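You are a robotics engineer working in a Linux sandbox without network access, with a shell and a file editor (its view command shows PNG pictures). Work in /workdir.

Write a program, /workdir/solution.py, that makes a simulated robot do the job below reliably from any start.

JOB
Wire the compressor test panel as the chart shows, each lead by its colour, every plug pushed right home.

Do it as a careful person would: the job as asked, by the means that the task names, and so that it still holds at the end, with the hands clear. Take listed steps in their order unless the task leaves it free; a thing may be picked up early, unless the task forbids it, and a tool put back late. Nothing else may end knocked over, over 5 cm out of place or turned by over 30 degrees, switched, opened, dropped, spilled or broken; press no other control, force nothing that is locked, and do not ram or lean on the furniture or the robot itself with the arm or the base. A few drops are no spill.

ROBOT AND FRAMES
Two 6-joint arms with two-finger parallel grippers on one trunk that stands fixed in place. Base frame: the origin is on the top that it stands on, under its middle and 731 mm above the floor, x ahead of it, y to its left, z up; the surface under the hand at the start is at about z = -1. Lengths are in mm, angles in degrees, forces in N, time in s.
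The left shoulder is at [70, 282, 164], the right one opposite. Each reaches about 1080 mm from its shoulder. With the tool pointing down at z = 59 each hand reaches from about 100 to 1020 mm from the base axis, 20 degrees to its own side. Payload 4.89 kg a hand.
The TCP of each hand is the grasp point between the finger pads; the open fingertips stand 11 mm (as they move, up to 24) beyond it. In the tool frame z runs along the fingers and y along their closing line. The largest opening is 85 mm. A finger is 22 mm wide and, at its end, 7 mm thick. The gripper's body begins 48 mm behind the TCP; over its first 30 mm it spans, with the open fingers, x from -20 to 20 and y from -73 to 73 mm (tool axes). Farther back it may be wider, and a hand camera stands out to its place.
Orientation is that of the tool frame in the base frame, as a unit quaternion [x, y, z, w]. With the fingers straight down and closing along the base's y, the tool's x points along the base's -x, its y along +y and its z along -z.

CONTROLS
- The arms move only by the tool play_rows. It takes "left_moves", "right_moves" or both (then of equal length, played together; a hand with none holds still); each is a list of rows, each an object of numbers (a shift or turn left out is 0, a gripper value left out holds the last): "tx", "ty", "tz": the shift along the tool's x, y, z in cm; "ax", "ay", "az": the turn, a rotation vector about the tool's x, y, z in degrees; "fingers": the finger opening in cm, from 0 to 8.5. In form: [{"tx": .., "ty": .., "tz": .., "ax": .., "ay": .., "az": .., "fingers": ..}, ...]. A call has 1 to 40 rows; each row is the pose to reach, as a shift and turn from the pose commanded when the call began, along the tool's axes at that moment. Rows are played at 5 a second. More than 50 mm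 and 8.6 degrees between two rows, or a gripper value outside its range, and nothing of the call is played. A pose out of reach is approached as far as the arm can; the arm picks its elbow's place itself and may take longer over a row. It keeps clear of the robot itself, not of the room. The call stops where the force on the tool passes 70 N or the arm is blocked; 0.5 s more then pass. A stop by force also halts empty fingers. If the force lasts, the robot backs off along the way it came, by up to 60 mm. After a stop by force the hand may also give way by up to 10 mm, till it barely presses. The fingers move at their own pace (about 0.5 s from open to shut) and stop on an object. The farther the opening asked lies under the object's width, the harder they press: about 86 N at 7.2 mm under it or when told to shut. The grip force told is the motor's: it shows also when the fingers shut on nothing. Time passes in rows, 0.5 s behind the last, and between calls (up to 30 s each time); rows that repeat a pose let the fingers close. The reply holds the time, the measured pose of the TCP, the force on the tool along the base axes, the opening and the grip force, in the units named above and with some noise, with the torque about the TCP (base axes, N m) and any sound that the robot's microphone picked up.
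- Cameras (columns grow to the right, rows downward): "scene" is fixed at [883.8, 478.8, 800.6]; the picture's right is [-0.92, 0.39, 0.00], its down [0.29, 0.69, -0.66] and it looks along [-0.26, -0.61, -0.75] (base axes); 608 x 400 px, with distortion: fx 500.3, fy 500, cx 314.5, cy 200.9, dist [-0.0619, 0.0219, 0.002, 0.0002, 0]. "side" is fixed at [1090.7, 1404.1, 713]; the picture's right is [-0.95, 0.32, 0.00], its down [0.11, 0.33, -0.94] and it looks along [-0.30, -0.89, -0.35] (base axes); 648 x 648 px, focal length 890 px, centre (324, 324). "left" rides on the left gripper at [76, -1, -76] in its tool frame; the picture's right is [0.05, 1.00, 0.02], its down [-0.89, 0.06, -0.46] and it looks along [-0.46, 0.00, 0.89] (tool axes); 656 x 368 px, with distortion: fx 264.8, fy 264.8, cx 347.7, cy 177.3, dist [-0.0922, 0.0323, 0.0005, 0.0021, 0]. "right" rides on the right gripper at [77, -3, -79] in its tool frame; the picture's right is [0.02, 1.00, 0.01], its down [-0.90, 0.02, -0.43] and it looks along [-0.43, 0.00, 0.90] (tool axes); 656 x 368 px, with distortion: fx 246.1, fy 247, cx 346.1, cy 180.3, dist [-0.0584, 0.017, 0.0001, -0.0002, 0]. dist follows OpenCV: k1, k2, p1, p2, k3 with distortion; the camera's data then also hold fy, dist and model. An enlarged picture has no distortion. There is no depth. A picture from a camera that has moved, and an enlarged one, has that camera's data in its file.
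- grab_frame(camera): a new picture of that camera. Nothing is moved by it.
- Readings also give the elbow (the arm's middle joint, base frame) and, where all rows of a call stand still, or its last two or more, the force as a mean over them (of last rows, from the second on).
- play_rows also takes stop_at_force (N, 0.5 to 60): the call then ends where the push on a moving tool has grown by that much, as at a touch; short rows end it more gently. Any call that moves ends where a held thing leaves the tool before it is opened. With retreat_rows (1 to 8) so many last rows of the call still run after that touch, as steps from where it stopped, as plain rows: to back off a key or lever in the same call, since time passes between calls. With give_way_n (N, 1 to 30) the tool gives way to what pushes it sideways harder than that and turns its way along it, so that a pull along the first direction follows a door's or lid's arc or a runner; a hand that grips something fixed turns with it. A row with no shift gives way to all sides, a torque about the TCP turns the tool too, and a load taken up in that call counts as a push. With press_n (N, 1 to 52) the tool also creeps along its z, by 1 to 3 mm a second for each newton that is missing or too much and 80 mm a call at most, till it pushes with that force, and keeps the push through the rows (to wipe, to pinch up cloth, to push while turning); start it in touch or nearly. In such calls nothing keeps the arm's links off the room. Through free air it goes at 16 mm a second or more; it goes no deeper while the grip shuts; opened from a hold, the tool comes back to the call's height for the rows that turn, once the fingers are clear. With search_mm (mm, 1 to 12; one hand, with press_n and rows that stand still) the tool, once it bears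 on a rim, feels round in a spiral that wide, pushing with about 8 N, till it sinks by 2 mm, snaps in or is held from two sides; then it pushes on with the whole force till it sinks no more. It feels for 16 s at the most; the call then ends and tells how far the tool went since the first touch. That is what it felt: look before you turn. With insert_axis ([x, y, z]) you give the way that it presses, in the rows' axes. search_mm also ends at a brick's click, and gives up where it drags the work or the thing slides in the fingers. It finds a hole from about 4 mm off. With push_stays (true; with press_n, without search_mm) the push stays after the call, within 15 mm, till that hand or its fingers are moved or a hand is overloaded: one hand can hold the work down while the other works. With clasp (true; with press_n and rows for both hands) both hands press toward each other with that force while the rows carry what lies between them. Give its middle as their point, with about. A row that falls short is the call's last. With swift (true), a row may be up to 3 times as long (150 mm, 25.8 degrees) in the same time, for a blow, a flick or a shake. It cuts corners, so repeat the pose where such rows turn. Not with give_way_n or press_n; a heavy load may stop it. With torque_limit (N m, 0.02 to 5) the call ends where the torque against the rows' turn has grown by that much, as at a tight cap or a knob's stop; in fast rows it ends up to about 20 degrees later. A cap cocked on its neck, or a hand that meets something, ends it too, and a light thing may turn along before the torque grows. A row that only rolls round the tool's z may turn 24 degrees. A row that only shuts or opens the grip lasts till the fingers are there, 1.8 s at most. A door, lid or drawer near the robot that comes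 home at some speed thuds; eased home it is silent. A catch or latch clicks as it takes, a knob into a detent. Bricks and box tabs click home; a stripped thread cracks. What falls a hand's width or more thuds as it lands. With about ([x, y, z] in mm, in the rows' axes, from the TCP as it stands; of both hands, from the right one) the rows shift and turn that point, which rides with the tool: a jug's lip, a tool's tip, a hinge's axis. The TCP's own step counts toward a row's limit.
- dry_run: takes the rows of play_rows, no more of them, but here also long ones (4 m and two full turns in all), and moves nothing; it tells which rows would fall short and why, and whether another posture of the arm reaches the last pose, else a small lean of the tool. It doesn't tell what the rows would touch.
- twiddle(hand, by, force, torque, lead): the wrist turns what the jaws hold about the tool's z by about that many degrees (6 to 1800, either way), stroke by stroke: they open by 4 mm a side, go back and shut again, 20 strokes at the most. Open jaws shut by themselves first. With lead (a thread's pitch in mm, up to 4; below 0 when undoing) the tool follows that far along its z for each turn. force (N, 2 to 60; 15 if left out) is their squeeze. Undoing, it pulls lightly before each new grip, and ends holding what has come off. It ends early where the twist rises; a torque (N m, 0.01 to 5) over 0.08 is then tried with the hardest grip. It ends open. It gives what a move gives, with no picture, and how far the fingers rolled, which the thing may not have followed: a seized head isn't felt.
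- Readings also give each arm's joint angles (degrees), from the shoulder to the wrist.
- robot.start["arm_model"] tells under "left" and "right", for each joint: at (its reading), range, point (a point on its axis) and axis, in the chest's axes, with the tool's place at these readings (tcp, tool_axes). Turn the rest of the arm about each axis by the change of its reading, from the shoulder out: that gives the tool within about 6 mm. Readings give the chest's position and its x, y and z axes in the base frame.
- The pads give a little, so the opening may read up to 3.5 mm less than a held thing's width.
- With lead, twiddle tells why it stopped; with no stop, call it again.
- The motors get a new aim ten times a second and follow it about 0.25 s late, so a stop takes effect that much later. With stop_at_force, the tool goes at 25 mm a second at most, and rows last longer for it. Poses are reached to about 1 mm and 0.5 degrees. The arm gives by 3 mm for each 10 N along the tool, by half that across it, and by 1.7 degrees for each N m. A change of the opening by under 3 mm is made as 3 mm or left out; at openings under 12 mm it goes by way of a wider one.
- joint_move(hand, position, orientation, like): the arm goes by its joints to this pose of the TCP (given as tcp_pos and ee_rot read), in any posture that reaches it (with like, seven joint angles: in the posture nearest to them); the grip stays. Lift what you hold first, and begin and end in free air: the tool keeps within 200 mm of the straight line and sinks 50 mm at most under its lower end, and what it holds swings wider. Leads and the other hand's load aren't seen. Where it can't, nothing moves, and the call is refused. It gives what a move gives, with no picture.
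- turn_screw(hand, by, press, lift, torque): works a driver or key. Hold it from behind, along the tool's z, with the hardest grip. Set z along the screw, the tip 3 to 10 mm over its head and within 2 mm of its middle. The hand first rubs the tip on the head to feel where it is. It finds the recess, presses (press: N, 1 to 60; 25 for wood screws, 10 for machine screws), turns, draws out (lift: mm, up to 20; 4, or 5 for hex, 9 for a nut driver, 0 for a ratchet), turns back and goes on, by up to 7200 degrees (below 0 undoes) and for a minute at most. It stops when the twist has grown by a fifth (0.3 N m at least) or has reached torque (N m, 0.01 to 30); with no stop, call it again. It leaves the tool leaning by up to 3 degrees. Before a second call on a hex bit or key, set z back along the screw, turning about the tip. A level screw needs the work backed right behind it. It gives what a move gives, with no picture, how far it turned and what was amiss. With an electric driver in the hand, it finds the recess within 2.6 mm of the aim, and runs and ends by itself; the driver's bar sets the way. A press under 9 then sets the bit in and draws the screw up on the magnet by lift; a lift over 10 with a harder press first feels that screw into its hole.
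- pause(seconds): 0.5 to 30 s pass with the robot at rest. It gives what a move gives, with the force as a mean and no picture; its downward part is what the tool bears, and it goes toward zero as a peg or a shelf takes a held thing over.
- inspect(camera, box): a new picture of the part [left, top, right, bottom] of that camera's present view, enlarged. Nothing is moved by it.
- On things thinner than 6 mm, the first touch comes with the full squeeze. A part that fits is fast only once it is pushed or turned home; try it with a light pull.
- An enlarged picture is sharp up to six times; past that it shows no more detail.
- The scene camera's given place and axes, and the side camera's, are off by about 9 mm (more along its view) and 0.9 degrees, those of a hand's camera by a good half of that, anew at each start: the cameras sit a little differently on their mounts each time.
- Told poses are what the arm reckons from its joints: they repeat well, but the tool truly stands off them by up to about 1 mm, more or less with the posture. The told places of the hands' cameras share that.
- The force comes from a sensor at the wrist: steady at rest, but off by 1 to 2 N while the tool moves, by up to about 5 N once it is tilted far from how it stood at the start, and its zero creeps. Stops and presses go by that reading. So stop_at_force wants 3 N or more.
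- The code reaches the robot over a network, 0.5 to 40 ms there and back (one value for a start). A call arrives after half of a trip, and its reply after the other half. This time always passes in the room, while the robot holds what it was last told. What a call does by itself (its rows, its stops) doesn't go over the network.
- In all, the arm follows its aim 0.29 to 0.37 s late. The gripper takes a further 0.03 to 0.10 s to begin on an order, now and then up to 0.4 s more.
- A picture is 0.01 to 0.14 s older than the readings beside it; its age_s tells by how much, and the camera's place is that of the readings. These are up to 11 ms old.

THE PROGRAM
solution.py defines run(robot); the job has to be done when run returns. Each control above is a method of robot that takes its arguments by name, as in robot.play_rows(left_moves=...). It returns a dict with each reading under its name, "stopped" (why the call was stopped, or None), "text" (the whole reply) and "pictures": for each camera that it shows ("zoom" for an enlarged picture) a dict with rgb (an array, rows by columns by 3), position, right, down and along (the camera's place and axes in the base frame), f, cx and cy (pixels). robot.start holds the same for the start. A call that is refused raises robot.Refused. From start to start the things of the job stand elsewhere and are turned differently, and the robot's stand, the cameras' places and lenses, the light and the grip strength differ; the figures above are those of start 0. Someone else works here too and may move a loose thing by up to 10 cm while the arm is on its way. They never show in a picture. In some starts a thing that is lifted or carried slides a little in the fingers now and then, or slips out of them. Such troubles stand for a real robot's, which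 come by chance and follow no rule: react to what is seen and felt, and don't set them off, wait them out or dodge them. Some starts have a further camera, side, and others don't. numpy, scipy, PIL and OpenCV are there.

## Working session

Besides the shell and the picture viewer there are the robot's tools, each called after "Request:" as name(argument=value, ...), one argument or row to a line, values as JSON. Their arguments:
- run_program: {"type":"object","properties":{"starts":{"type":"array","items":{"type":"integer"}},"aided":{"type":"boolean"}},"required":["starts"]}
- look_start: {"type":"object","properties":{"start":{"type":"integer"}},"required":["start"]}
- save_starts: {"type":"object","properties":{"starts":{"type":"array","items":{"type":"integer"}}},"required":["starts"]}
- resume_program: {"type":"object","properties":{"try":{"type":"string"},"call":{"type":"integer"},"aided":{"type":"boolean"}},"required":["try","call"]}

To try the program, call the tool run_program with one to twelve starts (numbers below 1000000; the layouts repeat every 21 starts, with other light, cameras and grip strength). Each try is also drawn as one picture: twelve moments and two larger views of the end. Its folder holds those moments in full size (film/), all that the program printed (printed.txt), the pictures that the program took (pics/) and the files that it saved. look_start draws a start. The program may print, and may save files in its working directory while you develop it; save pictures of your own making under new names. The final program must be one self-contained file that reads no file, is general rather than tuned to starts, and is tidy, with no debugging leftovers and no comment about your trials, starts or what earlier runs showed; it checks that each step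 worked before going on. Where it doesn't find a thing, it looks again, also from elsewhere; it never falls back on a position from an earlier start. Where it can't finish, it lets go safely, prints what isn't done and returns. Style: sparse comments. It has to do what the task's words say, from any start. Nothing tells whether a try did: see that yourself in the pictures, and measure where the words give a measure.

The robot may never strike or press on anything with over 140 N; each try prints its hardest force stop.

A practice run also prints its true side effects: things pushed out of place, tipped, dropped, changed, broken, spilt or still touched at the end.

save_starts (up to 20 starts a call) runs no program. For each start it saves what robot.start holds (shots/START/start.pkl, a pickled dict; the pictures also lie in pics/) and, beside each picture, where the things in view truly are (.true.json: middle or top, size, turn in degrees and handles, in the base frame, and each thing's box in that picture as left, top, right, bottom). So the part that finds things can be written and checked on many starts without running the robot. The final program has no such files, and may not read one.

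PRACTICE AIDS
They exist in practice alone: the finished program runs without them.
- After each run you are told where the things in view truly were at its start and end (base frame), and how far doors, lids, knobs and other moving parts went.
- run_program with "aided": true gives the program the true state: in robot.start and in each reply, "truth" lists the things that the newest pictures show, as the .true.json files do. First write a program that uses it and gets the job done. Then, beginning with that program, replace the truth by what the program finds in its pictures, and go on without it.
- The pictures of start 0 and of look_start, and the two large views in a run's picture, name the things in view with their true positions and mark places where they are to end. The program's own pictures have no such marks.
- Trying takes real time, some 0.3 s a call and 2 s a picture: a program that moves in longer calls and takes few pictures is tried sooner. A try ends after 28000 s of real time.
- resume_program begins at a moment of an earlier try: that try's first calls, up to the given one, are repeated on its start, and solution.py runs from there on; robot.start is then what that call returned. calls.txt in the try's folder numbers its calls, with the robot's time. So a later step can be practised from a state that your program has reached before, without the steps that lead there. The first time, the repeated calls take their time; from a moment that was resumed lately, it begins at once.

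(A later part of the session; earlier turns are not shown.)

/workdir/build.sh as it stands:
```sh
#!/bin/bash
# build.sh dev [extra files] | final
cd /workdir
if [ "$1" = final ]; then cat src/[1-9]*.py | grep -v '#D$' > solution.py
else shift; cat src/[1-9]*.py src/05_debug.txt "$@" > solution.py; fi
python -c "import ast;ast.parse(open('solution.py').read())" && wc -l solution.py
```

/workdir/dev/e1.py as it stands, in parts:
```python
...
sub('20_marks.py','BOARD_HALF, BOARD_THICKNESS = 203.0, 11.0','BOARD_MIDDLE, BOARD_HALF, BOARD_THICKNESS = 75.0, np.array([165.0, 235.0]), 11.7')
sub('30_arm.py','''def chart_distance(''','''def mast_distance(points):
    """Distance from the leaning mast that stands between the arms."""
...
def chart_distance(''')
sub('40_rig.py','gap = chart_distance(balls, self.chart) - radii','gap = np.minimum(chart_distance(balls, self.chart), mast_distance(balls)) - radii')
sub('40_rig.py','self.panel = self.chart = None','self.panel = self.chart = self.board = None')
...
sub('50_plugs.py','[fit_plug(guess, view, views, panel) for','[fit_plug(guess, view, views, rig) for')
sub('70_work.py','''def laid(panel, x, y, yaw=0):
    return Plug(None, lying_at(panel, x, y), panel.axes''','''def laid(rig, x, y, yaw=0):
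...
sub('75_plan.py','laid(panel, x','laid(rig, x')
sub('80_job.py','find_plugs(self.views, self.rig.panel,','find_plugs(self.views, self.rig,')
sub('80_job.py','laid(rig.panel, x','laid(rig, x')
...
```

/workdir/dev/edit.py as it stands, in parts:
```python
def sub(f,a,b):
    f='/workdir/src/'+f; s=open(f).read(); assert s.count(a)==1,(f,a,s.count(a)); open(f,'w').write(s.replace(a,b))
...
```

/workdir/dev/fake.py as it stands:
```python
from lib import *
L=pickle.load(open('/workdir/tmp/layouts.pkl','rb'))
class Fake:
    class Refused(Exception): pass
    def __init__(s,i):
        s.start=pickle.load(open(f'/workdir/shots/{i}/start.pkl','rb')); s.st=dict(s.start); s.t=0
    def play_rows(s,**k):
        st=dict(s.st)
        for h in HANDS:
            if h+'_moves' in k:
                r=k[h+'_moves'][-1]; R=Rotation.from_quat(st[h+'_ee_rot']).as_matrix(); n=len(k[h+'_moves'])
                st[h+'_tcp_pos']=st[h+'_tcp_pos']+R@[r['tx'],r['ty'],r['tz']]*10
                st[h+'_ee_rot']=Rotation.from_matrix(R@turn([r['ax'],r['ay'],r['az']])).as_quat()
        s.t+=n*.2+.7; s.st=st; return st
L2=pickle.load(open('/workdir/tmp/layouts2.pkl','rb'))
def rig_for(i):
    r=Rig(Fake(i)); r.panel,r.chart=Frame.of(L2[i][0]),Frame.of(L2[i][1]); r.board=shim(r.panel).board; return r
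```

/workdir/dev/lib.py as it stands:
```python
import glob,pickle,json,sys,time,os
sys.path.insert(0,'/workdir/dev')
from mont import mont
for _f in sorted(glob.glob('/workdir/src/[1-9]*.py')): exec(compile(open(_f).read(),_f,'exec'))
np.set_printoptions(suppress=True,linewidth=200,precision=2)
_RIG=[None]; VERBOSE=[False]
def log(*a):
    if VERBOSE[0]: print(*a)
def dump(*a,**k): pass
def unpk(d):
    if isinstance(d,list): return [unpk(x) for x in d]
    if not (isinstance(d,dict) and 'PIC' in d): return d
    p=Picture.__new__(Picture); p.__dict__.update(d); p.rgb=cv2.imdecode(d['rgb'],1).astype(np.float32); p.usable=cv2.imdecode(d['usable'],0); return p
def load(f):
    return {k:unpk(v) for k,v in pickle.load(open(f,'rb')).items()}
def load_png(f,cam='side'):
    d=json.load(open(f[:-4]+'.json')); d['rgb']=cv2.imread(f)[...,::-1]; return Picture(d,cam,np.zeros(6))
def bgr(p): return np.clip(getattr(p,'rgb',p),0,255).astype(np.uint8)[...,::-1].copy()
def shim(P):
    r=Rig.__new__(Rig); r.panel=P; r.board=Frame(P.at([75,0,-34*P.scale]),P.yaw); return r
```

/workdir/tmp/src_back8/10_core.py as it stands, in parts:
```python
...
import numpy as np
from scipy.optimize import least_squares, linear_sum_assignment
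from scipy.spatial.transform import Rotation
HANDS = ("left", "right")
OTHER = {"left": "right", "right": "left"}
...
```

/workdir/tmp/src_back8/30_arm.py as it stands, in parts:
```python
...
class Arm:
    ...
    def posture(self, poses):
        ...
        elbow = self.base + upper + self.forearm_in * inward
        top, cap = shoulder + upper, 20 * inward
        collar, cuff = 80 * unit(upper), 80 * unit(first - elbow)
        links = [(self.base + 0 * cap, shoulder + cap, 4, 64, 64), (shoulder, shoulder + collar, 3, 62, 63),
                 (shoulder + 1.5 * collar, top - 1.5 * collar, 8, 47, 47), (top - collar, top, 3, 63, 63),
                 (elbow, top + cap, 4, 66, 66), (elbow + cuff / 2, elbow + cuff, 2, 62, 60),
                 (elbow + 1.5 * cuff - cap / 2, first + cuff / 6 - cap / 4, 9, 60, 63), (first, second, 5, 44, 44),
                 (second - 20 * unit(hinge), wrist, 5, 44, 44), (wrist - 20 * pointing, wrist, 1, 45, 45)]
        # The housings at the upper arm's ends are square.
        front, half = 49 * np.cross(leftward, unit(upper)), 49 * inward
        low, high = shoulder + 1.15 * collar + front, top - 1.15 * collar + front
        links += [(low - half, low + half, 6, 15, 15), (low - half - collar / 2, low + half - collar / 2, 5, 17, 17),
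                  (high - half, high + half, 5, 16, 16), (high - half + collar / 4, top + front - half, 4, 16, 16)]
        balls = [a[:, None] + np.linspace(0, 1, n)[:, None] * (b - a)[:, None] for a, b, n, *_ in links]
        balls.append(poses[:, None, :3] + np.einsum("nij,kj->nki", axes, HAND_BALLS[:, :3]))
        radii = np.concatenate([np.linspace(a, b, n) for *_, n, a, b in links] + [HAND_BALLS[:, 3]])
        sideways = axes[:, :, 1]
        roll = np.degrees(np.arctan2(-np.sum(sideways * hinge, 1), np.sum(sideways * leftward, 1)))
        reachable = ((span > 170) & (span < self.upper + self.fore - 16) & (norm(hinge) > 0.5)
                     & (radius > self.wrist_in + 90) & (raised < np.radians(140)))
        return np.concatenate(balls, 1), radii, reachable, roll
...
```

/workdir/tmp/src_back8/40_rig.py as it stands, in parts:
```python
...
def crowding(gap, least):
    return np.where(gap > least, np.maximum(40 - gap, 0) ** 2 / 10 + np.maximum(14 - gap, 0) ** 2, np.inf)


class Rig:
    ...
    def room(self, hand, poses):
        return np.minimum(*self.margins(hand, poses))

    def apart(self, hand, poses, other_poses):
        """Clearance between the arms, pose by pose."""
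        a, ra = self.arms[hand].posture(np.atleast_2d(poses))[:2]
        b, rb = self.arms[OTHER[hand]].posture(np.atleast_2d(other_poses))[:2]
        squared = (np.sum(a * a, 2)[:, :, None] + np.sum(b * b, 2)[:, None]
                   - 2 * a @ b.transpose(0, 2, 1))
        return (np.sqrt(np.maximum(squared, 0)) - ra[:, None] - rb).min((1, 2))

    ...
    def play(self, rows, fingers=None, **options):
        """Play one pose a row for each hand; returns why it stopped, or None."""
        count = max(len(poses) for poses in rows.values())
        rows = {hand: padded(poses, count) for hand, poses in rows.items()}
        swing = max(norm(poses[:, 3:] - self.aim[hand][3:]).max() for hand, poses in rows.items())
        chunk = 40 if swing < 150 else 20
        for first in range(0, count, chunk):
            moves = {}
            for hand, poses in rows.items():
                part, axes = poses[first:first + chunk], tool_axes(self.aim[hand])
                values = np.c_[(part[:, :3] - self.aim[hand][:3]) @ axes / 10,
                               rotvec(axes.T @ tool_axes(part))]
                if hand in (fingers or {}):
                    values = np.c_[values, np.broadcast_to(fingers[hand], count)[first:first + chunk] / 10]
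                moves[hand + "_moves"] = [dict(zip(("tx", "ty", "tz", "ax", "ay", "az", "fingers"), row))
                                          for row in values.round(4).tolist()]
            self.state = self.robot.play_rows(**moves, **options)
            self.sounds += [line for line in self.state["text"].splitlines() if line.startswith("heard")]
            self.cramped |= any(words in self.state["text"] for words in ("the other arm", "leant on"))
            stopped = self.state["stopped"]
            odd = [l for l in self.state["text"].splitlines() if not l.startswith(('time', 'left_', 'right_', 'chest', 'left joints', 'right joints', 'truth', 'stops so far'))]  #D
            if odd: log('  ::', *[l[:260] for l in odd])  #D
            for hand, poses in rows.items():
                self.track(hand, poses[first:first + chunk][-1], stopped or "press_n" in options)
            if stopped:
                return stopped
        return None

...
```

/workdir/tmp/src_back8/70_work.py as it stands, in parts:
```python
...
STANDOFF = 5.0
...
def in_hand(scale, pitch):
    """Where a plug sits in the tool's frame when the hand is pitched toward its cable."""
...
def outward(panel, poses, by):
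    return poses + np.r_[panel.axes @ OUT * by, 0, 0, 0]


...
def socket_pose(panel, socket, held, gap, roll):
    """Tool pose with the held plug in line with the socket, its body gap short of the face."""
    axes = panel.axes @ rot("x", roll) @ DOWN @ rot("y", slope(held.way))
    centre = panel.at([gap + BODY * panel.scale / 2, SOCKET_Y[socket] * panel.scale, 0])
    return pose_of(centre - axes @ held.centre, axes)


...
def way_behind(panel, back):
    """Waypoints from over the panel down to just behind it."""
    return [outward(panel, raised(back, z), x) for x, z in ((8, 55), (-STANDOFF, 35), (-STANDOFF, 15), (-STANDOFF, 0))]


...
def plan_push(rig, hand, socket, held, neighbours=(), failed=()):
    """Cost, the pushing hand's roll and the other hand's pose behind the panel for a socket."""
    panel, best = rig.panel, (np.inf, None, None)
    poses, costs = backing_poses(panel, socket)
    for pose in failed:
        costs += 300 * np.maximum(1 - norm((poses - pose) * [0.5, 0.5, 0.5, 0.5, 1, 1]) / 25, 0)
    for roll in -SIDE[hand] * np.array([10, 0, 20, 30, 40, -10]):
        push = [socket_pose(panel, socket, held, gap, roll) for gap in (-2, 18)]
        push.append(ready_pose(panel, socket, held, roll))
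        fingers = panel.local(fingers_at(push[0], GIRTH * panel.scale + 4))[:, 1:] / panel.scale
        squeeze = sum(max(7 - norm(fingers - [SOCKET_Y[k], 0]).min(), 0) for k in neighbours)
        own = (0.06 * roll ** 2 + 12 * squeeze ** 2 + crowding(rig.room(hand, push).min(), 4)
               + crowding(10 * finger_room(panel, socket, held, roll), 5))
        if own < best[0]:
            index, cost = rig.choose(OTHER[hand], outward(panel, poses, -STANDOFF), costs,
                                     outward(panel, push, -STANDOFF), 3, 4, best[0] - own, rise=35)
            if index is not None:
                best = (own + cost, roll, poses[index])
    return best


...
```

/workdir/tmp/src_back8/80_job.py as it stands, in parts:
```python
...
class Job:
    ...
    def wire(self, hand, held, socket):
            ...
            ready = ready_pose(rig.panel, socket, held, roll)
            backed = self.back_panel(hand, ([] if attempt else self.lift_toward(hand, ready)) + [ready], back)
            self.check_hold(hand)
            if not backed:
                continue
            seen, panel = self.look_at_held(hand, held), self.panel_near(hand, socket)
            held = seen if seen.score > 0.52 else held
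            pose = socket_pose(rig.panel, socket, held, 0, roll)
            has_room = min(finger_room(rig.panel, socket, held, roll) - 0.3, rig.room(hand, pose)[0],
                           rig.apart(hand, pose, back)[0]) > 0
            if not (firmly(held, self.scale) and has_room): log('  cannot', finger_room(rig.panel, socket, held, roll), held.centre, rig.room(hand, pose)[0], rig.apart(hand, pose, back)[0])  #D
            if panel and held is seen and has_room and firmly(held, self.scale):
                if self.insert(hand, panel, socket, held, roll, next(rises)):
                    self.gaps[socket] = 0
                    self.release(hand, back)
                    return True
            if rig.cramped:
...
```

```bash
cd /workdir && cat dev/edit.py && cat > dev/t_tight.py <<'EOF'
from fake import *
for k in [int(a) for a in sys.argv[1].split(',')]:
  for sc in (1.1,1.26):
    r=rig_for(k); r.panel.scale=sc
    for sock in range(4):
        res=[]
        for h in HANDS:
            c,roll,back=plan_push(r,h,sock,in_hand(sc,0))
            if back is None: res.append('%s --'%h[0]); continue
            p=[socket_pose(r.panel,sock,in_hand(sc,0),g,roll) for g in (0,18)]
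            res.append('%s %4d roll %3d back %-14s room %3d/%3d over %3d apart %3d'%(h[0],c,roll,back[3:].astype(int),r.room(h,p).min(),r.room(OTHER[h],back)[0],r.room(OTHER[h],way_behind(r.panel,back)).min(),r.apart(h,p[0],back)[0]))
        print(k,sc,sock,' | '.join(res))
EOF
cd dev && python t_tight.py 13,15,12,20
```

```text
def sub(f,a,b):
    f='/workdir/src/'+f; s=open(f).read(); assert s.count(a)==1,(f,a,s.count(a)); open(f,'w').write(s.replace(a,b))
def between(f,a,b,new):
    f='/workdir/src/'+f; s=open(f).read(); i=s.index(a); j=s.index(b,i) if b else len(s); open(f,'w').write(s[:i]+new+s[j:])
13 1.1 0 l  438 roll -40 back [53  0 -7]     room  87/  8 over   9 apart  15 | r --
13 1.1 1 l  290 roll -40 back [53  0 -7]     room  89/ 14 over  15 apart  22 | r --
13 1.1 2 l  266 roll -40 back [53  9 -9]     room  93/ 12 over  13 apart  33 | r --
13 1.1 3 l  202 roll -30 back [ 53  18 -10]  room  94/ 10 over  12 apart  30 | r --
13 1.26 0 l  596 roll -40 back [-66 -10  -6]  room  82/ 15 over  16 apart   9 | r --
13 1.26 1 l  329 roll -40 back [23  0 -7]     room  88/ 12 over  13 apart  16 | r --
13 1.26 2 l  296 roll -40 back [53  9 -9]     room  91/ 12 over  13 apart  26 | r --
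13 1.26 3 l  198 roll -30 back [ 53  18 -10]  room  93/ 11 over  12 apart  31 | r --
15 1.1 0 l  472 roll   0 back [-38 -41  -9]  room  31/ 17 over  12 apart   9 | r --
15 1.1 1 l  418 roll  10 back [-38 -32 -11]  room  18/ 22 over  18 apart   8 | r --
15 1.1 2 l  346 roll -40 back [ 21  -2 -15]  room  91/ 14 over  12 apart  18 | r --
15 1.1 3 l  280 roll -40 back [51  8 -9]     room  96/ 10 over  11 apart  33 | r --
15 1.26 0 l  524 roll   0 back [-38 -32 -11]  room   9/ 14 over  10 apart  13 | r --
15 1.26 1 l  397 roll   0 back [-38 -32 -11]  room  38/ 17 over  12 apart  12 | r --
15 1.26 2 l  383 roll  10 back [-38 -32 -11]  room  32/ 16 over  12 apart   9 | r --
15 1.26 3 l  294 roll -40 back [51  8 -9]     room  96/  9 over  11 apart  34 | r --
12 1.1 0 l  392 roll   0 back [-36 -41 -11]  room  22/ 17 over  13 apart  13 | r --
12 1.1 1 l  352 roll -40 back [ 23  -1 -15]  room  87/  9 over  10 apart  11 | r --
12 1.1 2 l  342 roll -40 back [ 23  -1 -15]  room  92/ 17 over  13 apart  18 | r --
12 1.1 3 l  253 roll -40 back [53  9 -9]     room  97/ 14 over  16 apart  33 | r --
12 1.26 0 l  673 roll -10 back [ 53 -51 -10]  room  33/ 14 over  11 apart   9 | r --
12 1.26 1 l  391 roll   0 back [-36 -31 -12]  room  31/ 17 over  13 apart  13 | r --
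12 1.26 2 l  299 roll  10 back [-36 -31 -12]  room  24/ 16 over  12 apart  14 | r --
12 1.26 3 l  265 roll -40 back [53  9 -9]     room  96/ 13 over  15 apart  34 | r --Traceback (most recent call last):
  File "/workdir/dev/t_tight.py", line 4, in <module>
    r=rig_for(k); r.panel.scale=sc
  File "/workdir/dev/fake.py", line 17, in rig_for
    r=Rig(Fake(i)); r.panel,r.chart=Frame.of(L2[i][0]),Frame.of(L2[i][1]); r.board=shim(r.panel).board; return r
          ~~~~^^^
  File "/workdir/dev/fake.py", line 6, in __init__
    s.start=pickle.load(open(f'/workdir/shots/{i}/start.pkl','rb')); s.st=dict(s.start); s.t=0
                        ~~~~^^^^^^^^^^^^^^^^^^^^^^^^^^^^^^^^^^^^^^
FileNotFoundError: [Errno 2] No such file or directory: '/workdir/shots/20/start.pkl'
```

```bash
cd /workdir/dev && python - <<'EOF'
from edit import *
sub('30_arm.py','''        # The housings at the upper arm's ends are square.
''','''        # The housings at the upper arm's ends are square, and the lower one bulges forward.
''')
sub('30_arm.py','''                  (high - half, high + half, 5, 16, 16), (high - half + collar / 4, top + front - half, 4, 16, 16)]''',
'''                  (high - half, high + half, 5, 20, 20), (high - half + collar / 4, top + front - half, 4, 21, 21),
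                  (shoulder + front - half, shoulder + front + half / 2, 4, 39, 39)]''')
sub('10_core.py','from scipy.optimize import least_squares, linear_sum_assignment','from scipy.optimize import least_squares')
sub('40_rig.py','stopped or "press_n" in options)','stopped)')
EOF
python t_tight.py 13,15,12,4,9
```

```text
13 1.1 0 l  607 roll  10 back [-36 -31 -12]  room  12/  8 over   4 apart   9 | r --
13 1.1 1 l  461 roll -40 back [-36 -10  -6]  room  89/ 11 over   9 apart  15 | r --
13 1.1 2 l  379 roll -40 back [53  0 -7]     room  93/ 11 over   9 apart  22 | r --
13 1.1 3 l  257 roll -40 back [53  9 -9]     room  97/ 16 over  14 apart  33 | r --
13 1.26 0 l  712 roll   0 back [ 53 -41 -11]  room  31/  6 over   3 apart   9 | r --
13 1.26 1 l  475 roll -40 back [-36 -19   2]  room  88/ 14 over  13 apart  16 | r --
13 1.26 2 l  429 roll -40 back [23  0 -7]     room  91/  8 over   7 apart  16 | r --
13 1.26 3 l  280 roll -40 back [53  9 -9]     room  97/ 13 over  11 apart  34 | r --
15 1.1 0 l  481 roll   0 back [-38 -41  -9]  room  26/ 17 over  12 apart   9 | r --
15 1.1 1 l  475 roll  10 back [-38 -32 -11]  room  13/ 22 over  18 apart   8 | r --
15 1.1 2 l  461 roll -40 back [ 21 -12 -14]  room  91/ 18 over  15 apart  17 | r --
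15 1.1 3 l  318 roll -40 back [ 51   7 -17]  room  96/ 11 over   8 apart  27 | r --
15 1.26 0 l  629 roll   0 back [-38 -32 -11]  room   4/ 14 over  10 apart  13 | r --
15 1.26 1 l  400 roll   0 back [-38 -32 -11]  room  34/ 17 over  12 apart  12 | r --
15 1.26 2 l  393 roll  10 back [-38 -32 -11]  room  28/ 16 over  12 apart   9 | r --
15 1.26 3 l  360 roll -40 back [ 21  -2 -15]  room  96/ 14 over  10 apart  16 | r --
12 1.1 0 l  408 roll   0 back [-36 -41 -11]  room  18/ 17 over  13 apart  13 | r --
12 1.1 1 l  427 roll -40 back [ 23 -11 -14]  room  83/ 13 over  11 apart  17 | r --
12 1.1 2 l  360 roll -40 back [ 23  -1 -15]  room  92/ 12 over  10 apart  18 | r --
12 1.1 3 l  273 roll -40 back [53  9 -9]     room  97/ 13 over  12 apart  33 | r --
12 1.26 0 l  680 roll -10 back [ 53 -51 -10]  room  29/ 14 over  11 apart   9 | r --
12 1.26 1 l  399 roll   0 back [-36 -31 -12]  room  27/ 17 over  13 apart  13 | r --
12 1.26 2 l  315 roll  10 back [-36 -31 -12]  room  20/ 16 over  12 apart  14 | r --
12 1.26 3 l  300 roll -40 back [53  9 -9]     room  96/ 14 over  12 apart  26 | r --
4 1.1 0 l  205 roll  10 back [-25 -28 -18]  room  58/ 32 over  28 apart  14 | r  437 roll  10 back [-25 -39 -11]  room   4/ 26 over  22 apart  15
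4 1.1 1 l  155 roll -40 back [ 64  11 -15]  room  95/ 29 over  30 apart  34 | r  312 roll  10 back [-55 -39 -11]  room   9/ 19 over  15 apart  24
4 1.1 2 l  146 roll -30 back [ 64  21 -14]  room  95/ 22 over  23 apart  32 | r  297 roll  20 back [-55 -29 -10]  room   6/ 33 over  29 apart  27
4 1.1 3 l  126 roll -30 back [64 20 -6]     room  92/ 31 over  32 apart  30 | r  202 roll  20 back [-55 -29  -2]  room  15/ 51 over  47 apart  28
4 1.26 0 l  175 roll  10 back [-25 -28 -18]  room  38/ 25 over  22 apart  20 | r  478 roll   0 back [ 64 -39 -11]  room   8/ 24 over  20 apart  13
4 1.26 1 l  168 roll -30 back [ 34  11 -15]  room  97/ 25 over  26 apart  22 | r  393 roll  10 back [-55 -29 -10]  room   6/ 37 over  33 apart  17
4 1.26 2 l  147 roll -30 back [ 64  21 -14]  room  97/ 20 over  21 apart  34 | r  361 roll  10 back [ 34 -49  -4]  room  12/ 15 over  11 apart  18
4 1.26 3 l  121 roll -30 back [64 20 -6]     room  92/ 31 over  32 apart  31 | r  256 roll  20 back [ 34 -29  -2]  room  14/ 47 over  43 apart  19
9 1.1 0 l  218 roll  10 back [-25 -28 -18]  room  54/ 26 over  22 apart  14 | r  403 roll  10 back [-25 -39 -11]  room   6/ 22 over  18 apart  15
9 1.1 1 l  156 roll -40 back [ 64  11 -15]  room  96/ 29 over  29 apart  34 | r  310 roll  10 back [-55 -39 -11]  room  11/ 16 over  12 apart  24
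9 1.1 2 l  142 roll -30 back [ 64  21 -14]  room  97/ 23 over  24 apart  32 | r  268 roll  20 back [-55 -29 -10]  room   8/ 30 over  26 apart  27
9 1.1 3 l  127 roll -30 back [64 20 -6]     room  93/ 30 over  32 apart  30 | r  198 roll  20 back [-55 -29  -2]  room  16/ 49 over  45 apart  28
9 1.26 0 l  207 roll  10 back [-25 -28 -18]  room  33/ 19 over  15 apart  20 | r  463 roll   0 back [ 64 -39 -11]  room  10/ 21 over  17 apart  13
9 1.26 1 l  166 roll -30 back [ 34  11 -15]  room  96/ 26 over  27 apart  22 | r  357 roll  10 back [ 34 -39  -3]  room   8/ 40 over  36 apart  17
9 1.26 2 l  142 roll -30 back [ 64  21 -14]  room  98/ 22 over  22 apart  34 | r  357 roll  20 back [-25 -29 -10]  room   6/ 30 over  26 apart  14
9 1.26 3 l  122 roll -30 back [64 20 -6]     room  94/ 30 over  31 apart  31 | r  231 roll  10 back [ 34 -49 -11]  room  22/ 16 over  15 apart  32
```

```bash
cd /workdir && cat src/75_plan.py; nproc; cd dev && python - <<'EOF'
from edit import *
sub('70_work.py','crowding(rig.room(hand, push).min(), 4)','crowding(rig.room(hand, push).min(), -1)')
sub('70_work.py','outward(panel, push, -STANDOFF), 3, 4, best[0] - own, rise=35)','outward(panel, push, -STANDOFF), -1, 3, best[0] - own, rise=35)')
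sub('80_job.py','- 0.3, rig.room(hand, pose)[0],','- 0.3, rig.room(hand, pose)[0] + 4,')
EOF
(python t_flow.py 13,4 & python t_flow.py 15,9 & python t_flow.py 12,5 & python t_flow.py 13,8 1 & wait)
```

```text
# ------------------------------------------------------- order of the work
# A lead is lifted clear by one plug, and its other plug is landed in a free lane: a strip
# in front of the panel, named by its y. Leads that a wired loop would cover are parked first.

Move = namedtuple("Move", "cost colour hand socket landing place")
LANES = np.arange(-380.0, 461.0, 10.0)
NEVER = 5000.0


def nearness(ys, span, margin):
    """1 within the span, falling to 0 at the margin outside it."""
    return np.clip(1 - np.maximum(min(span) - ys, ys - max(span)) / margin, 0, 1)


class Planner:
    def __init__(self, rig, wiring):
        panel, held = rig.panel, in_hand(rig.panel.scale, 0)
        self.panel, self.ys = panel, SOCKET_Y * panel.scale
        self.sockets = {colour: [k for k, wire in enumerate(wiring) if wire == colour] for colour in COLOURS}
        spots = np.array([lying_at(rig, 95, y) for y in LANES])
        bases = np.min([norm((spots - arm.base)[:, :2]) for arm in rig.arms.values()], 0)
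        self.ground = 140 * nearness(rig.off_board(spots), (-5, 20), 25) + 12 * np.maximum(195 - bases, 0)
        self.push, self.lay, self.take, self.land = {}, {}, {}, {}
        for hand in HANDS:
            grasps = np.array([[grasp_pose(laid(rig, x, y + dy, yaw), held) for y in LANES]
                               for x, dy, yaw in ((80, 0, 0), *itertools.product((70, 115), (-25, 25), (-40, 40)))])
            rooms = np.array([np.minimum(rig.room(hand, poses), elbow_room(rig, hand, poses)) for poses in grasps])
            poses, costs = carrying_poses(rig, hand, np.concatenate([TOUCHDOWN + y * ACROSS for y in LANES]))
            costs += crowding(elbow_room(rig, hand, poses), 6)
            self.land[hand] = np.minimum(costs.reshape(len(LANES), -1).max(1), NEVER)
            self.lay[hand] = np.minimum(crowding(rooms[0], 6), NEVER)
            self.take[hand] = 500 * np.mean(rooms < 3, 0)
            self.push[hand] = np.minimum([plan_push(rig, hand, k, held)[0] for k in range(len(wiring))], NEVER)

    def span(self, colour):
        return self.ys[self.sockets[colour]]

    def blocked(self, colour, loops, leads):
        return (self.ground + sum(800 * nearness(LANES, self.span(other), 85) ** 2 for other in loops)
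                + sum(300 * nearness(LANES, ys, 60) ** 2 for other, ys in leads.items() if other != colour))

    def beside(self, first, second):
        """How ill each lane suits a plug that is bound for second while its mate is in first."""
        away = (LANES - self.ys[first]) * np.sign(second - first)
        return (400 * nearness(away, (-20, 20), 55) + 60 * (away < 0) + 0.2 * np.abs(away)
                + 0.1 * np.maximum(np.abs(away) - 230, 0) ** 2
                + np.min([self.take[hand] + self.lay[hand] / 10 + self.push[hand][second] for hand in HANDS], 0))

    def wirings(self, colour, blocked):
        moves = []
        for first, second in itertools.permutations(self.sockets[colour]):
            suits = blocked + self.beside(first, second)
            for hand in HANDS:
                costs = suits + self.land[hand] + self.push[hand][first]
                moves.append(Move(costs.min(), colour, hand, first, *[LANES[costs.argmin()]] * 2))
        return moves

    def parkings(self, colour, blocked):
        later = np.min([self.lay[hand] + self.take[hand] / 4 + self.push[hand][self.sockets[colour]].min()
                        for hand in HANDS], 0)
        moves = []
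        for hand, step in itertools.product(HANDS, (-50, 50)):
            costs = (300 + self.lay[hand] + later - later.min() + blocked - 0.1 * np.abs(LANES)
                     + np.interp(LANES + step, LANES, self.land[hand] + blocked, NEVER, NEVER))
            moves.append(Move(costs.min(), colour, hand, None, LANES[costs.argmin()] + step, LANES[costs.argmin()]))
        return moves

    def finishings(self, colour, socket, loops, leads):
        """Ways to go on with a lead that has one plug in."""
        first, = set(self.sockets[colour]) - {socket}
        suits, moves = self.blocked(colour, loops, leads) + self.beside(first, socket), []
        for hand in HANDS:
            costs = suits + self.lay[hand]
            moves += [Move(self.push[hand][socket], colour, hand, socket, None, LANES[costs.argmin()]),
                      Move(300 + costs.min(), colour, hand, None, None, LANES[costs.argmin()])]
        return moves

    def rehearse(self, order, loops, leads):
        """The choice of moves at each step when the leads are wired in this order, with the step's cost."""
        def cheapest(moves):
            takes = {hand: np.interp(leads[moves[0].colour], LANES, self.take[hand]).min() for hand in HANDS}
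            return min((move._replace(cost=move.cost + takes[move.hand]) for move in moves), key=lambda m: m.cost)

        leads = dict(leads)
        for index, colour in enumerate(order):
            for later in range(len(order) - 1, index, -1):
                other = order[later]
                if nearness(leads[other], self.span(colour), 30).any():
                    moves = self.parkings(other, self.blocked(other, (*loops, *order[:later]), leads))
                    move = cheapest(moves)
                    leads[other] = np.array([move.place, move.landing])
                    yield move.cost, moves
            blocked = self.blocked(colour, (*loops, *order[:index]), leads)
            moves = self.wirings(colour, blocked)
            least = min(move.cost for move in moves)
            moves += [move._replace(cost=move.cost + least) for move in self.parkings(colour, blocked)]
            yield cheapest(moves).cost, moves
            del leads[colour]

    def openings(self, loops, leads, misses):
        """The ways to begin the best order of work."""
        best = (np.inf, [])
        for order in itertools.permutations(leads):
            total, first = 0, None
            for cost, moves in self.rehearse(order, loops, leads):
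                total += cost if first else cost + 150 * misses[moves[0].colour] ** 2
                first = first or moves
                if total >= best[0]:
                    break
            else:
                best = (total, first)
                self.last = (total, order)  #D
        return best[1]
2
15 cpu 112 sim 356 whi/l>460 blu/l>360 red/lR red/lT2A bla/lC bla/lT1 yel/lS yel/lHERM blu/lT2B blu/lCOM whi/lFAN whi/lM
13 cpu 112 sim 359 whi/l>460 blu/l>330 red/lT2A red/lR bla/lC bla/lT1 yel/lS yel/lHERM blu/lT2B blu/lCOM whi/lFAN whi/lM
13 cpu 113 sim 358 whi/l>460 blu/l>350 red/lT2A red/lR bla/lC bla/lT1 yel/lS yel/lHERM blu/lT2B blu/lCOM whi/lFAN whi/lM
  attempts 113
12 cpu 131 sim 361 whi/l>460 blu/l>360 red/lR red/lT2A bla/lC bla/lT1 yel/lS yel/lHERM blu/lT2B blu/lCOM whi/lFAN whi/lM
9 cpu 101 sim 363 whi/l>280 blu/l>460 red/lR red/lT2A bla/lC bla/lT1 yel/lS yel/lHERM blu/lT2B blu/rCOM whi/rFAN whi/rM
4 cpu 107 sim 363 whi/l>460 blu/l>360 red/lR red/lT2A bla/lC bla/lT1 yel/lS yel/lHERM blu/lT2B blu/rCOM whi/lFAN whi/rM
  attempts 252
8 cpu 111 sim 375 bla/l>-290 whi/l>240 blu/rCOM blu/rT2B yel/rHERM yel/rS red/rT2A red/rR bla/lT1 bla/rC whi/rFAN whi/rM
  attempts 516
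5 cpu 105 sim 385 whi/l>280 blu/l>-280 red/lR red/rT2A bla/lC bla/rT1 yel/lS yel/rHERM blu/lT2B blu/rCOM whi/rFAN whi/rM
```

```bash
cd /workdir/dev && (python t_flow.py 0,1,2,3,6,7,10 & python t_flow.py 11,14,16,17,18,19 & wait); cd .. && ./build.sh dev
```

```text
0 cpu 47 sim 367 whi/l>460 blu/l>340 red/lR red/lT2A bla/lC bla/rT1 yel/rS yel/lHERM blu/lT2B blu/lCOM whi/lFAN whi/rM
11 cpu 53 sim 365 whi/l>360 blu/l>460 red/rT2A red/lR bla/lC bla/lT1 yel/lS yel/rHERM blu/lT2B blu/rCOM whi/rFAN whi/rM
1 cpu 45 sim 361 whi/l>310 blu/l>460 red/rR red/rT2A bla/lC bla/rT1 yel/rS yel/rHERM blu/lT2B blu/rCOM whi/rFAN whi/rM
14 cpu 46 sim 364 bla/r>-290 yel/l>280 whi/rM whi/rFAN blu/rCOM blu/rT2B yel/lHERM yel/lS red/rT2A red/lR bla/rT1 bla/lC
2 cpu 49 sim 364 bla/l>460 yel/l>370 whi/rM whi/rFAN blu/rCOM blu/lT2B yel/lHERM yel/lS red/lT2A red/lR bla/lT1 bla/lC
16 cpu 49 sim 367 whi/l>330 blu/l>460 red/lR red/lT2A bla/lC bla/rT1 yel/rS yel/lHERM blu/lT2B blu/rCOM whi/rFAN whi/rM
3 cpu 42 sim 364 whi/r>-290 blu/l>280 red/rT2A red/lR bla/lC bla/rT1 yel/rS yel/rHERM blu/rT2B blu/rCOM whi/rFAN whi/rM
17 cpu 51 sim 363 whi/l>460 blu/l>300 red/lR red/lT2A bla/lC bla/lT1 yel/lS yel/rHERM blu/lT2B blu/rCOM whi/lFAN whi/lM
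  attempts 576
6 cpu 48 sim 371 whi/l>270 blu/l>-290 red/lR red/rT2A bla/lC bla/rT1 yel/lS yel/rHERM blu/lT2B blu/rCOM whi/rFAN whi/rM
18 cpu 53 sim 375 bla/l>-290 yel/l>-310 !['wire', 'back_panel', 'travel'][  19 -500   73  500   40] !['wire', 'insert', 'move'][  23 -500   72  500   29] !['wire', 'release'][  21 -500   73  500   29] whi/rM whi/rFAN blu/rCOM blu/rT2B yel/lHERM yel/rS red/lT2A red/lR bla/lT1 bla/lC
7 cpu 46 sim 361 whi/l>340 blu/l>460 red/rT2A red/lR bla/lC bla/rT1 yel/lS yel/rHERM blu/lT2B blu/rCOM whi/rFAN whi/rM
19 cpu 50 sim 364 whi/l>330 blu/l>460 red/rT2A red/lR bla/lC bla/rT1 yel/lS yel/rHERM blu/lT2B blu/rCOM whi/rFAN whi/rM
10 cpu 48 sim 366 whi/l>460 blu/l>340 red/lR red/lT2A bla/rC bla/lT1 yel/lS yel/lHERM blu/rT2B blu/lCOM whi/lFAN whi/rM
2127 solution.py
```

Request:
run_program(
  starts=[159,160,162,165,167,181],
)

```text
start 159: the program ran to its end; ended at 693 s after 340 calls; force stops 0; side effects: none; picture: runs/046_start159/film.png
truly, at the start (base frame, mm): black test lead middle [642.0, -139.0, 8.0]; black bullet plug middle [535.0, -139.0, 11.0], turned 93.0 degrees; black bullet plug middle [568.0, -84.0, 11.0], turned 77.0 degrees; red test lead middle [543.0, -417.0, 8.0]; red bullet plug middle [480.0, -371.0, 11.0], turned 47.0 degrees; red bullet plug middle [448.0, -380.0, 11.0], turned 38.0 degrees; yellow test lead middle [599.0, -51.0, 8.0]; yellow bullet plug middle [498.0, -7.0, 11.0], turned 62.0 degrees; yellow bullet plug middle [532.0, -4.0, 11.0], turned 71.0 degrees; blue test lead middle [582.0, -291.0, 8.0]; blue bullet plug middle [487.0, -277.0, 11.0], turned 90.0 degrees; blue bullet plug middle [494.0, -256.0, 11.0], turned 84.0 degrees; white test lead middle [616.0, -231.0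, 8.0]; white bullet plug middle [500.0, -227.0, 11.0], turned 87.0 degrees; white bullet plug middle [569.0, -154.0, 11.0], turned 79.0 degrees; wiring chart middle [215.0, -94.0, 126.0], turned 78.0 degrees
truly, at the end (base frame, mm): black test lead middle [533.0, -304.0, 23.0]; black bullet plug middle [437.0, -348.0, 44.0], turned 85.0 degrees; black bullet plug middle [449.0, -235.0, 44.0], turned 85.0 degrees; red test lead middle [526.0, -271.0, 29.0]; red bullet plug middle [440.0, -317.0, 44.0], turned 84.0 degrees; red bullet plug middle [451.0, -203.0, 44.0], turned -96.0 degrees; yellow test lead middle [532.0, -207.0, 32.0]; yellow bullet plug middle [459.0, -121.0, 44.0], turned -92.0 degrees; yellow bullet plug middle [443.0, -285.0, 44.0], turned 85.0 degrees; blue test lead middle [548.0, -151.0, 25.0]; blue bullet plug middle [454.0, -171.0, 44.0], turned 85.0 degrees; blue bullet plug middle [462.0, -89.0, 44.0], turned 85.0 degrees; white test lead middle [554.0, -47.0, 23.0]; white bullet plug middle [471.0, -7.0, 44.0], turned 84.0 degrees; white bullet plug middle [466.0, -57.0, 44.0], turned 85.0 degrees; compressor test panel middle [405.0, -173.0, 39.0], turned 84.0 degrees
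All plugs are home.

start 160: the program ran to its end; ended at 609 s after 308 calls; force stops 0; side effects: none; picture: runs/046_start160/film.png
truly, at the start (base frame, mm): black test lead middle [609.0, -91.0, 10.0]; black bullet plug middle [517.0, -97.0, 13.0], turned 68.0 degrees; black bullet plug middle [520.0, -48.0, 13.0], turned 111.0 degrees; red test lead middle [546.0, -347.0, 10.0]; red bullet plug middle [443.0, -342.0, 13.0], turned 75.0 degrees; red bullet plug middle [461.0, -323.0, 13.0], turned 87.0 degrees; yellow test lead middle [598.0, -33.0, 12.0]; yellow bullet plug middle [486.0, -7.0, 13.0], turned 82.0 degrees; yellow bullet plug middle [543.0, 22.0, 13.0], turned 71.0 degrees; blue test lead middle [563.0, -247.0, 10.0]; blue bullet plug middle [464.0, -250.0, 13.0], turned 76.0 degrees; blue bullet plug middle [472.0, -229.0, 13.0], turned 87.0 degrees; white test lead middle [557.0, -174.0, 10.0]; white bullet plug middle [459.0, -141.0, 13.0], turned 52.0 degrees; white bullet plug middle [484.0, -135.0, 13.0], turned 83.0 degrees; compressor test panel middle [385.0, -146.0, 40.0], turned 83.0 degrees
truly, at the end (base frame, mm): black test lead middle [508.0, -280.0, 26.0]; black bullet plug middle [413.0, -317.0, 45.0], turned 84.0 degrees; black bullet plug middle [426.0, -206.0, 45.0], turned 86.0 degrees; red test lead middle [513.0, -243.0, 25.0]; red bullet plug middle [417.0, -286.0, 45.0], turned 84.0 degrees; red bullet plug middle [428.0, -175.0, 45.0], turned 85.0 degrees; yellow test lead middle [514.0, -188.0, 28.0]; yellow bullet plug middle [420.0, -255.0, 45.0], turned 86.0 degrees; yellow bullet plug middle [437.0, -96.0, 45.0], turned 84.0 degrees; blue test lead middle [526.0, -124.0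, 27.0]; blue bullet plug middle [431.0, -144.0, 45.0], turned 84.0 degrees; blue bullet plug middle [441.0, -64.0, 45.0], turned 84.0 degrees; white test lead middle [536.0, -31.0, 29.0]; white bullet plug middle [444.0, -33.0, 45.0], turned 84.0 degrees; white bullet plug middle [449.0, 16.0, 45.0], turned 80.0 degrees; wiring chart middle [194.0, -126.0, 128.0], turned 82.0 degrees
All plugs are home.

start 162: the program ran to its end; ended at 806 s after 387 calls; force stops 0; side effects: none; picture: runs/046_start162/film.png
truly, at the start (base frame, mm): black test lead middle [611.0, -134.0, 7.0]; black bullet plug middle [516.0, -136.0, 11.0], turned 63.0 degrees; black bullet plug middle [536.0, -58.0, 11.0], turned 30.0 degrees; red test lead middle [556.0, -389.0, 7.0]; red bullet plug middle [486.0, -402.0, 11.0], turned 49.0 degrees; red bullet plug middle [448.0, -329.0, 11.0], turned 62.0 degrees; yellow test lead middle [580.0, -71.0, 8.0]; yellow bullet plug middle [486.0, -37.0, 11.0], turned 45.0 degrees; yellow bullet plug middle [511.0, -2.0, 11.0], turned 80.0 degrees; blue test lead middle [606.0, -257.0, 9.0]; blue bullet plug middle [530.0, -283.0, 11.0], turned 73.0 degrees; blue bullet plug middle [501.0, -261.0, 11.0], turned 118.0 degrees; white test lead middle [567.0, -186.0, 8.0]; white bullet plug middle [470.0, -194.0, 11.0], turned 60.0 degrees; white bullet plug middle [483.0, -117.0, 11.0], turned 85.0 degrees; compressor test panel middle [398.0, -175.0, 42.0], turned 81.0 degrees
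truly, at the end (base frame, mm): black test lead middle [524.0, -317.0, 24.0]; black bullet plug middle [425.0, -369.0, 47.0], turned 82.0 degrees; black bullet plug middle [443.0, -245.0, 47.0], turned 82.0 degrees; red test lead middle [508.0, -282.0, 27.0]; red bullet plug middle [448.0, -210.0, 47.0], turned 81.0 degrees; red bullet plug middle [430.0, -334.0, 47.0], turned 82.0 degrees; yellow test lead middle [522.0, -209.0, 35.0]; yellow bullet plug middle [461.0, -120.0, 47.0], turned 66.0 degrees; yellow bullet plug middle [436.0, -299.0, 47.0], turned 82.0 degrees; blue test lead middle [544.0, -135.0, 31.0]; blue bullet plug middle [466.0, -85.0, 47.0], turned 77.0 degrees; blue bullet plug middle [453.0, -174.0, 47.0], turned 83.0 degrees; white test lead middle [566.0, -34.0, 35.0]; white bullet plug middle [479.0, 5.0, 47.0], turned -99.0 degrees; white bullet plug middle [471.0, -50.0, 47.0], turned 82.0 degrees; compressor test panel middle [398.0, -175.0, 42.0], turned 82.0 degrees
Trying again: a yellow plug is not where it was seen
Trying again: a yellow plug is not where it was seen
Trying again: a lead is caught
All plugs are home.

start 165: the program ran to its end; ended at 622 s after 320 calls; force stops 0; side effects: none; picture: runs/046_start165/film.png
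truly, at the start (base frame, mm): black test lead middle [368.0, 171.0, 7.0]; black bullet plug middle [280.0, 105.0, 10.0], turned 126.0 degrees; black bullet plug middle [275.0, 178.0, 10.0], turned 100.0 degrees; red test lead middle [528.0, -51.0, 8.0]; red bullet plug middle [449.0, -68.0, 10.0], turned 96.0 degrees; red bullet plug middle [466.0, -137.0, 10.0], turned 135.0 degrees; yellow test lead middle [247.0, 272.0, 8.0]; yellow bullet plug middle [223.0, 170.0, 11.0], turned -171.0 degrees; yellow bullet plug middle [232.0, 197.0, 10.0], turned -168.0 degrees; blue test lead middle [496.0, -47.0, 9.0]; blue bullet plug middle [397.0, -85.0, 10.0], turned 95.0 degrees; blue bullet plug middle [408.0, -45.0, 10.0], turned 111.0 degrees; white test lead middle [428.0, 96.0, 7.0]; white bullet plug middle [332.0, 44.0, 10.0], turned 126.0 degrees; white bullet plug middle [342.0, 100.0, 10.0], turned 112.0 degrees; blue shirt middle [513.0, -444.0, 40.0], its own corners (two of the hem, then the upper outer ends) [[445.0, -379.0, 0.0], [534.0, -439.0, -2.0], [363.0, -469.0, 8.0], [512.0, -352.0, -3.0]], the middle of its top edge [562.0, -548.0, 1.0], 12% lying open
truly, at the end (base frame, mm): black test lead middle [431.0, -34.0, 32.0]; black bullet plug middle [320.0, -41.0, 44.0], turned 131.0 degrees; black bullet plug middle [397.0, -130.0, 45.0], turned -48.0 degrees; red test lead middle [408.0, -5.0, 32.0]; red bullet plug middle [298.0, -16.0, 44.0], turned 133.0 degrees; red bullet plug middle [375.0, -105.0, 44.0], turned -49.0 degrees; yellow test lead middle [363.0, 29.0, 30.0]; yellow bullet plug middle [242.0, 48.0, 44.0], turned 132.0 degrees; yellow bullet plug middle [354.0, -80.0, 44.0], turned -49.0 degrees; blue test lead middle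 [325.0, 93.0, 32.0]; blue bullet plug middle [221.0, 73.0, 44.0], turned 131.0 degrees; blue bullet plug middle [276.0, 9.0, 44.0], turned -49.0 degrees; white test lead middle [243.0, 178.0, 23.0]; white bullet plug middle [165.0, 136.0, 44.0], turned 130.0 degrees; white bullet plug middle [198.0, 97.0, 44.0], turned 131.0 degrees; compressor test panel middle [243.0, -30.0, 39.0], turned 131.0 degrees
All plugs are home.

start 167: the program ran to its end; ended at 685 s after 354 calls; force stops 0; side effects: none; picture: runs/046_start167/film.png
truly, at the start (base frame, mm): black test lead middle [621.0, -70.0, 11.0]; black bullet plug middle [511.0, -75.0, 14.0], turned 85.0 degrees; black bullet plug middle [547.0, -13.0, 14.0], turned 51.0 degrees; red test lead middle [589.0, -333.0, 11.0]; red bullet plug middle [503.0, -304.0, 14.0], turned 74.0 degrees; red bullet plug middle [490.0, -316.0, 14.0], turned 85.0 degrees; yellow test lead middle [618.0, 33.0, 11.0]; yellow bullet plug middle [519.0, 19.0, 14.0], turned 85.0 degrees; yellow bullet plug middle [522.0, 63.0, 14.0], turned 85.0 degrees; blue test lead middle [618.0, -306.0, 12.0]; blue bullet plug middle [523.0, -260.0, 14.0], turned 70.0 degrees; blue bullet plug middle [565.0, -234.0, 14.0], turned 35.0 degrees; white test lead middle [632.0, -159.0, 11.0]; white bullet plug middle [540.0, -171.0, 14.0], turned 89.0 degrees; white bullet plug middle [533.0, -121.0, 14.0], turned 87.0 degrees; compressor test panel middle [410.0, -140.0, 44.0], turned 85.0 degrees
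truly, at the end (base frame, mm): black test lead middle [541.0, -277.0, 29.0]; black bullet plug middle [444.0, -328.0, 49.0], turned 86.0 degrees; black bullet plug middle [455.0, -206.0, 49.0], turned 85.0 degrees; red test lead middle [544.0, -239.0, 27.0]; red bullet plug middle [448.0, -293.0, 49.0], turned 86.0 degrees; red bullet plug middle [457.0, -171.0, 49.0], turned 85.0 degrees; yellow test lead middle [544.0, -182.0, 32.0]; yellow bullet plug middle [451.0, -259.0, 49.0], turned 86.0 degrees; yellow bullet plug middle [465.0, -83.0, 49.0], turned 84.0 degrees; blue test lead middle [553.0, -96.0, 37.0]; blue bullet plug middle [468.0, -49.0, 50.0], turned -96.0 degrees; blue bullet plug middle [460.0, -137.0, 49.0], turned 86.0 degrees; white test lead middle [561.0, 26.0, 39.0]; white bullet plug middle [476.0, 40.0, 50.0], turned -95.0 degrees; white bullet plug middle [472.0, -14.0, 49.0], turned 86.0 degrees; compressor test panel middle [407.0, -140.0, 44.0], turned 85.0 degrees
Trying again: the fingers did not get hold of the red lead
Trying again: the fingers did not get hold of the red lead
All plugs are home.

start 181: the program ran to its end; ended at 612 s after 313 calls; force stops 0; side effects: none; picture: runs/046_start181/film.png
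truly, at the start (base frame, mm): black test lead middle [611.0, -90.0, 10.0]; black bullet plug middle [517.0, -97.0, 13.0], turned 68.0 degrees; black bullet plug middle [527.0, -44.0, 13.0], turned 116.0 degrees; red test lead middle [546.0, -347.0, 10.0]; red bullet plug middle [443.0, -342.0, 13.0], turned 75.0 degrees; red bullet plug middle [461.0, -323.0, 13.0], turned 87.0 degrees; yellow test lead middle [598.0, -29.0, 11.0]; yellow bullet plug middle [484.0, -5.0, 13.0], turned 89.0 degrees; yellow bullet plug middle [543.0, 21.0, 13.0], turned 71.0 degrees; blue test lead middle [563.0, -247.0, 10.0]; blue bullet plug middle [464.0, -250.0, 13.0], turned 76.0 degrees; blue bullet plug middle [472.0, -229.0, 13.0], turned 87.0 degrees; white test lead middle [557.0, -175.0, 10.0]; white bullet plug middle [459.0, -141.0, 13.0], turned 49.0 degrees; white bullet plug middle [484.0, -135.0, 13.0], turned 83.0 degrees; compressor test panel middle [385.0, -146.0, 40.0], turned 83.0 degrees
truly, at the end (base frame, mm): black test lead middle [508.0, -279.0, 27.0]; black bullet plug middle [414.0, -317.0, 45.0], turned 84.0 degrees; black bullet plug middle [425.0, -206.0, 45.0], turned 85.0 degrees; red test lead middle [513.0, -244.0, 26.0]; red bullet plug middle [417.0, -286.0, 45.0], turned 85.0 degrees; red bullet plug middle [429.0, -175.0, 45.0], turned 84.0 degrees; yellow test lead middle [514.0, -189.0, 28.0]; yellow bullet plug middle [420.0, -254.0, 45.0], turned 85.0 degrees; yellow bullet plug middle [437.0, -95.0, 45.0], turned 83.0 degrees; blue test lead middle [526.0, -123.0, 26.0]; blue bullet plug middle [432.0, -144.0, 45.0], turned 84.0 degrees; blue bullet plug middle [441.0, -64.0, 45.0], turned 83.0 degrees; white test lead middle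 [538.0, -32.0, 30.0]; white bullet plug middle [446.0, -33.0, 45.0], turned 84.0 degrees; white bullet plug middle [451.0, 15.0, 45.0], turned 87.0 degrees; wiring chart middle [194.0, -126.0, 128.0], turned 82.0 degrees
All plugs are home.
```

```bash
cd /workdir; for r in runs/046_*; do echo $r; grep -E "leant|other arm|FAILED|cannot|AGAIN|caught|  chart|pop|thud|hardest" $r/log.txt | cut -c1-170; done
```

```text
runs/046_start159
runs/046_start160
runs/046_start162
393.0 1131 FAILED a yellow plug is not where it was seen
412.2 1172 FAILED a yellow plug is not where it was seen
499.4 1390   caught [-2.  -4.3 -1.3] [ -2.85 153.5  142.66  36.64   0.48   0.04]
501.2 1399 FAILED a lead is caught
runs/046_start165
282.7 887   chart 4 [ 0.34 -1.27  0.   -0.01  0.  ]
runs/046_start167
174.9 509 FAILED the fingers did not get hold of the red lead
208.1 588 FAILED the fingers did not get hold of the red lead
runs/046_start181
```

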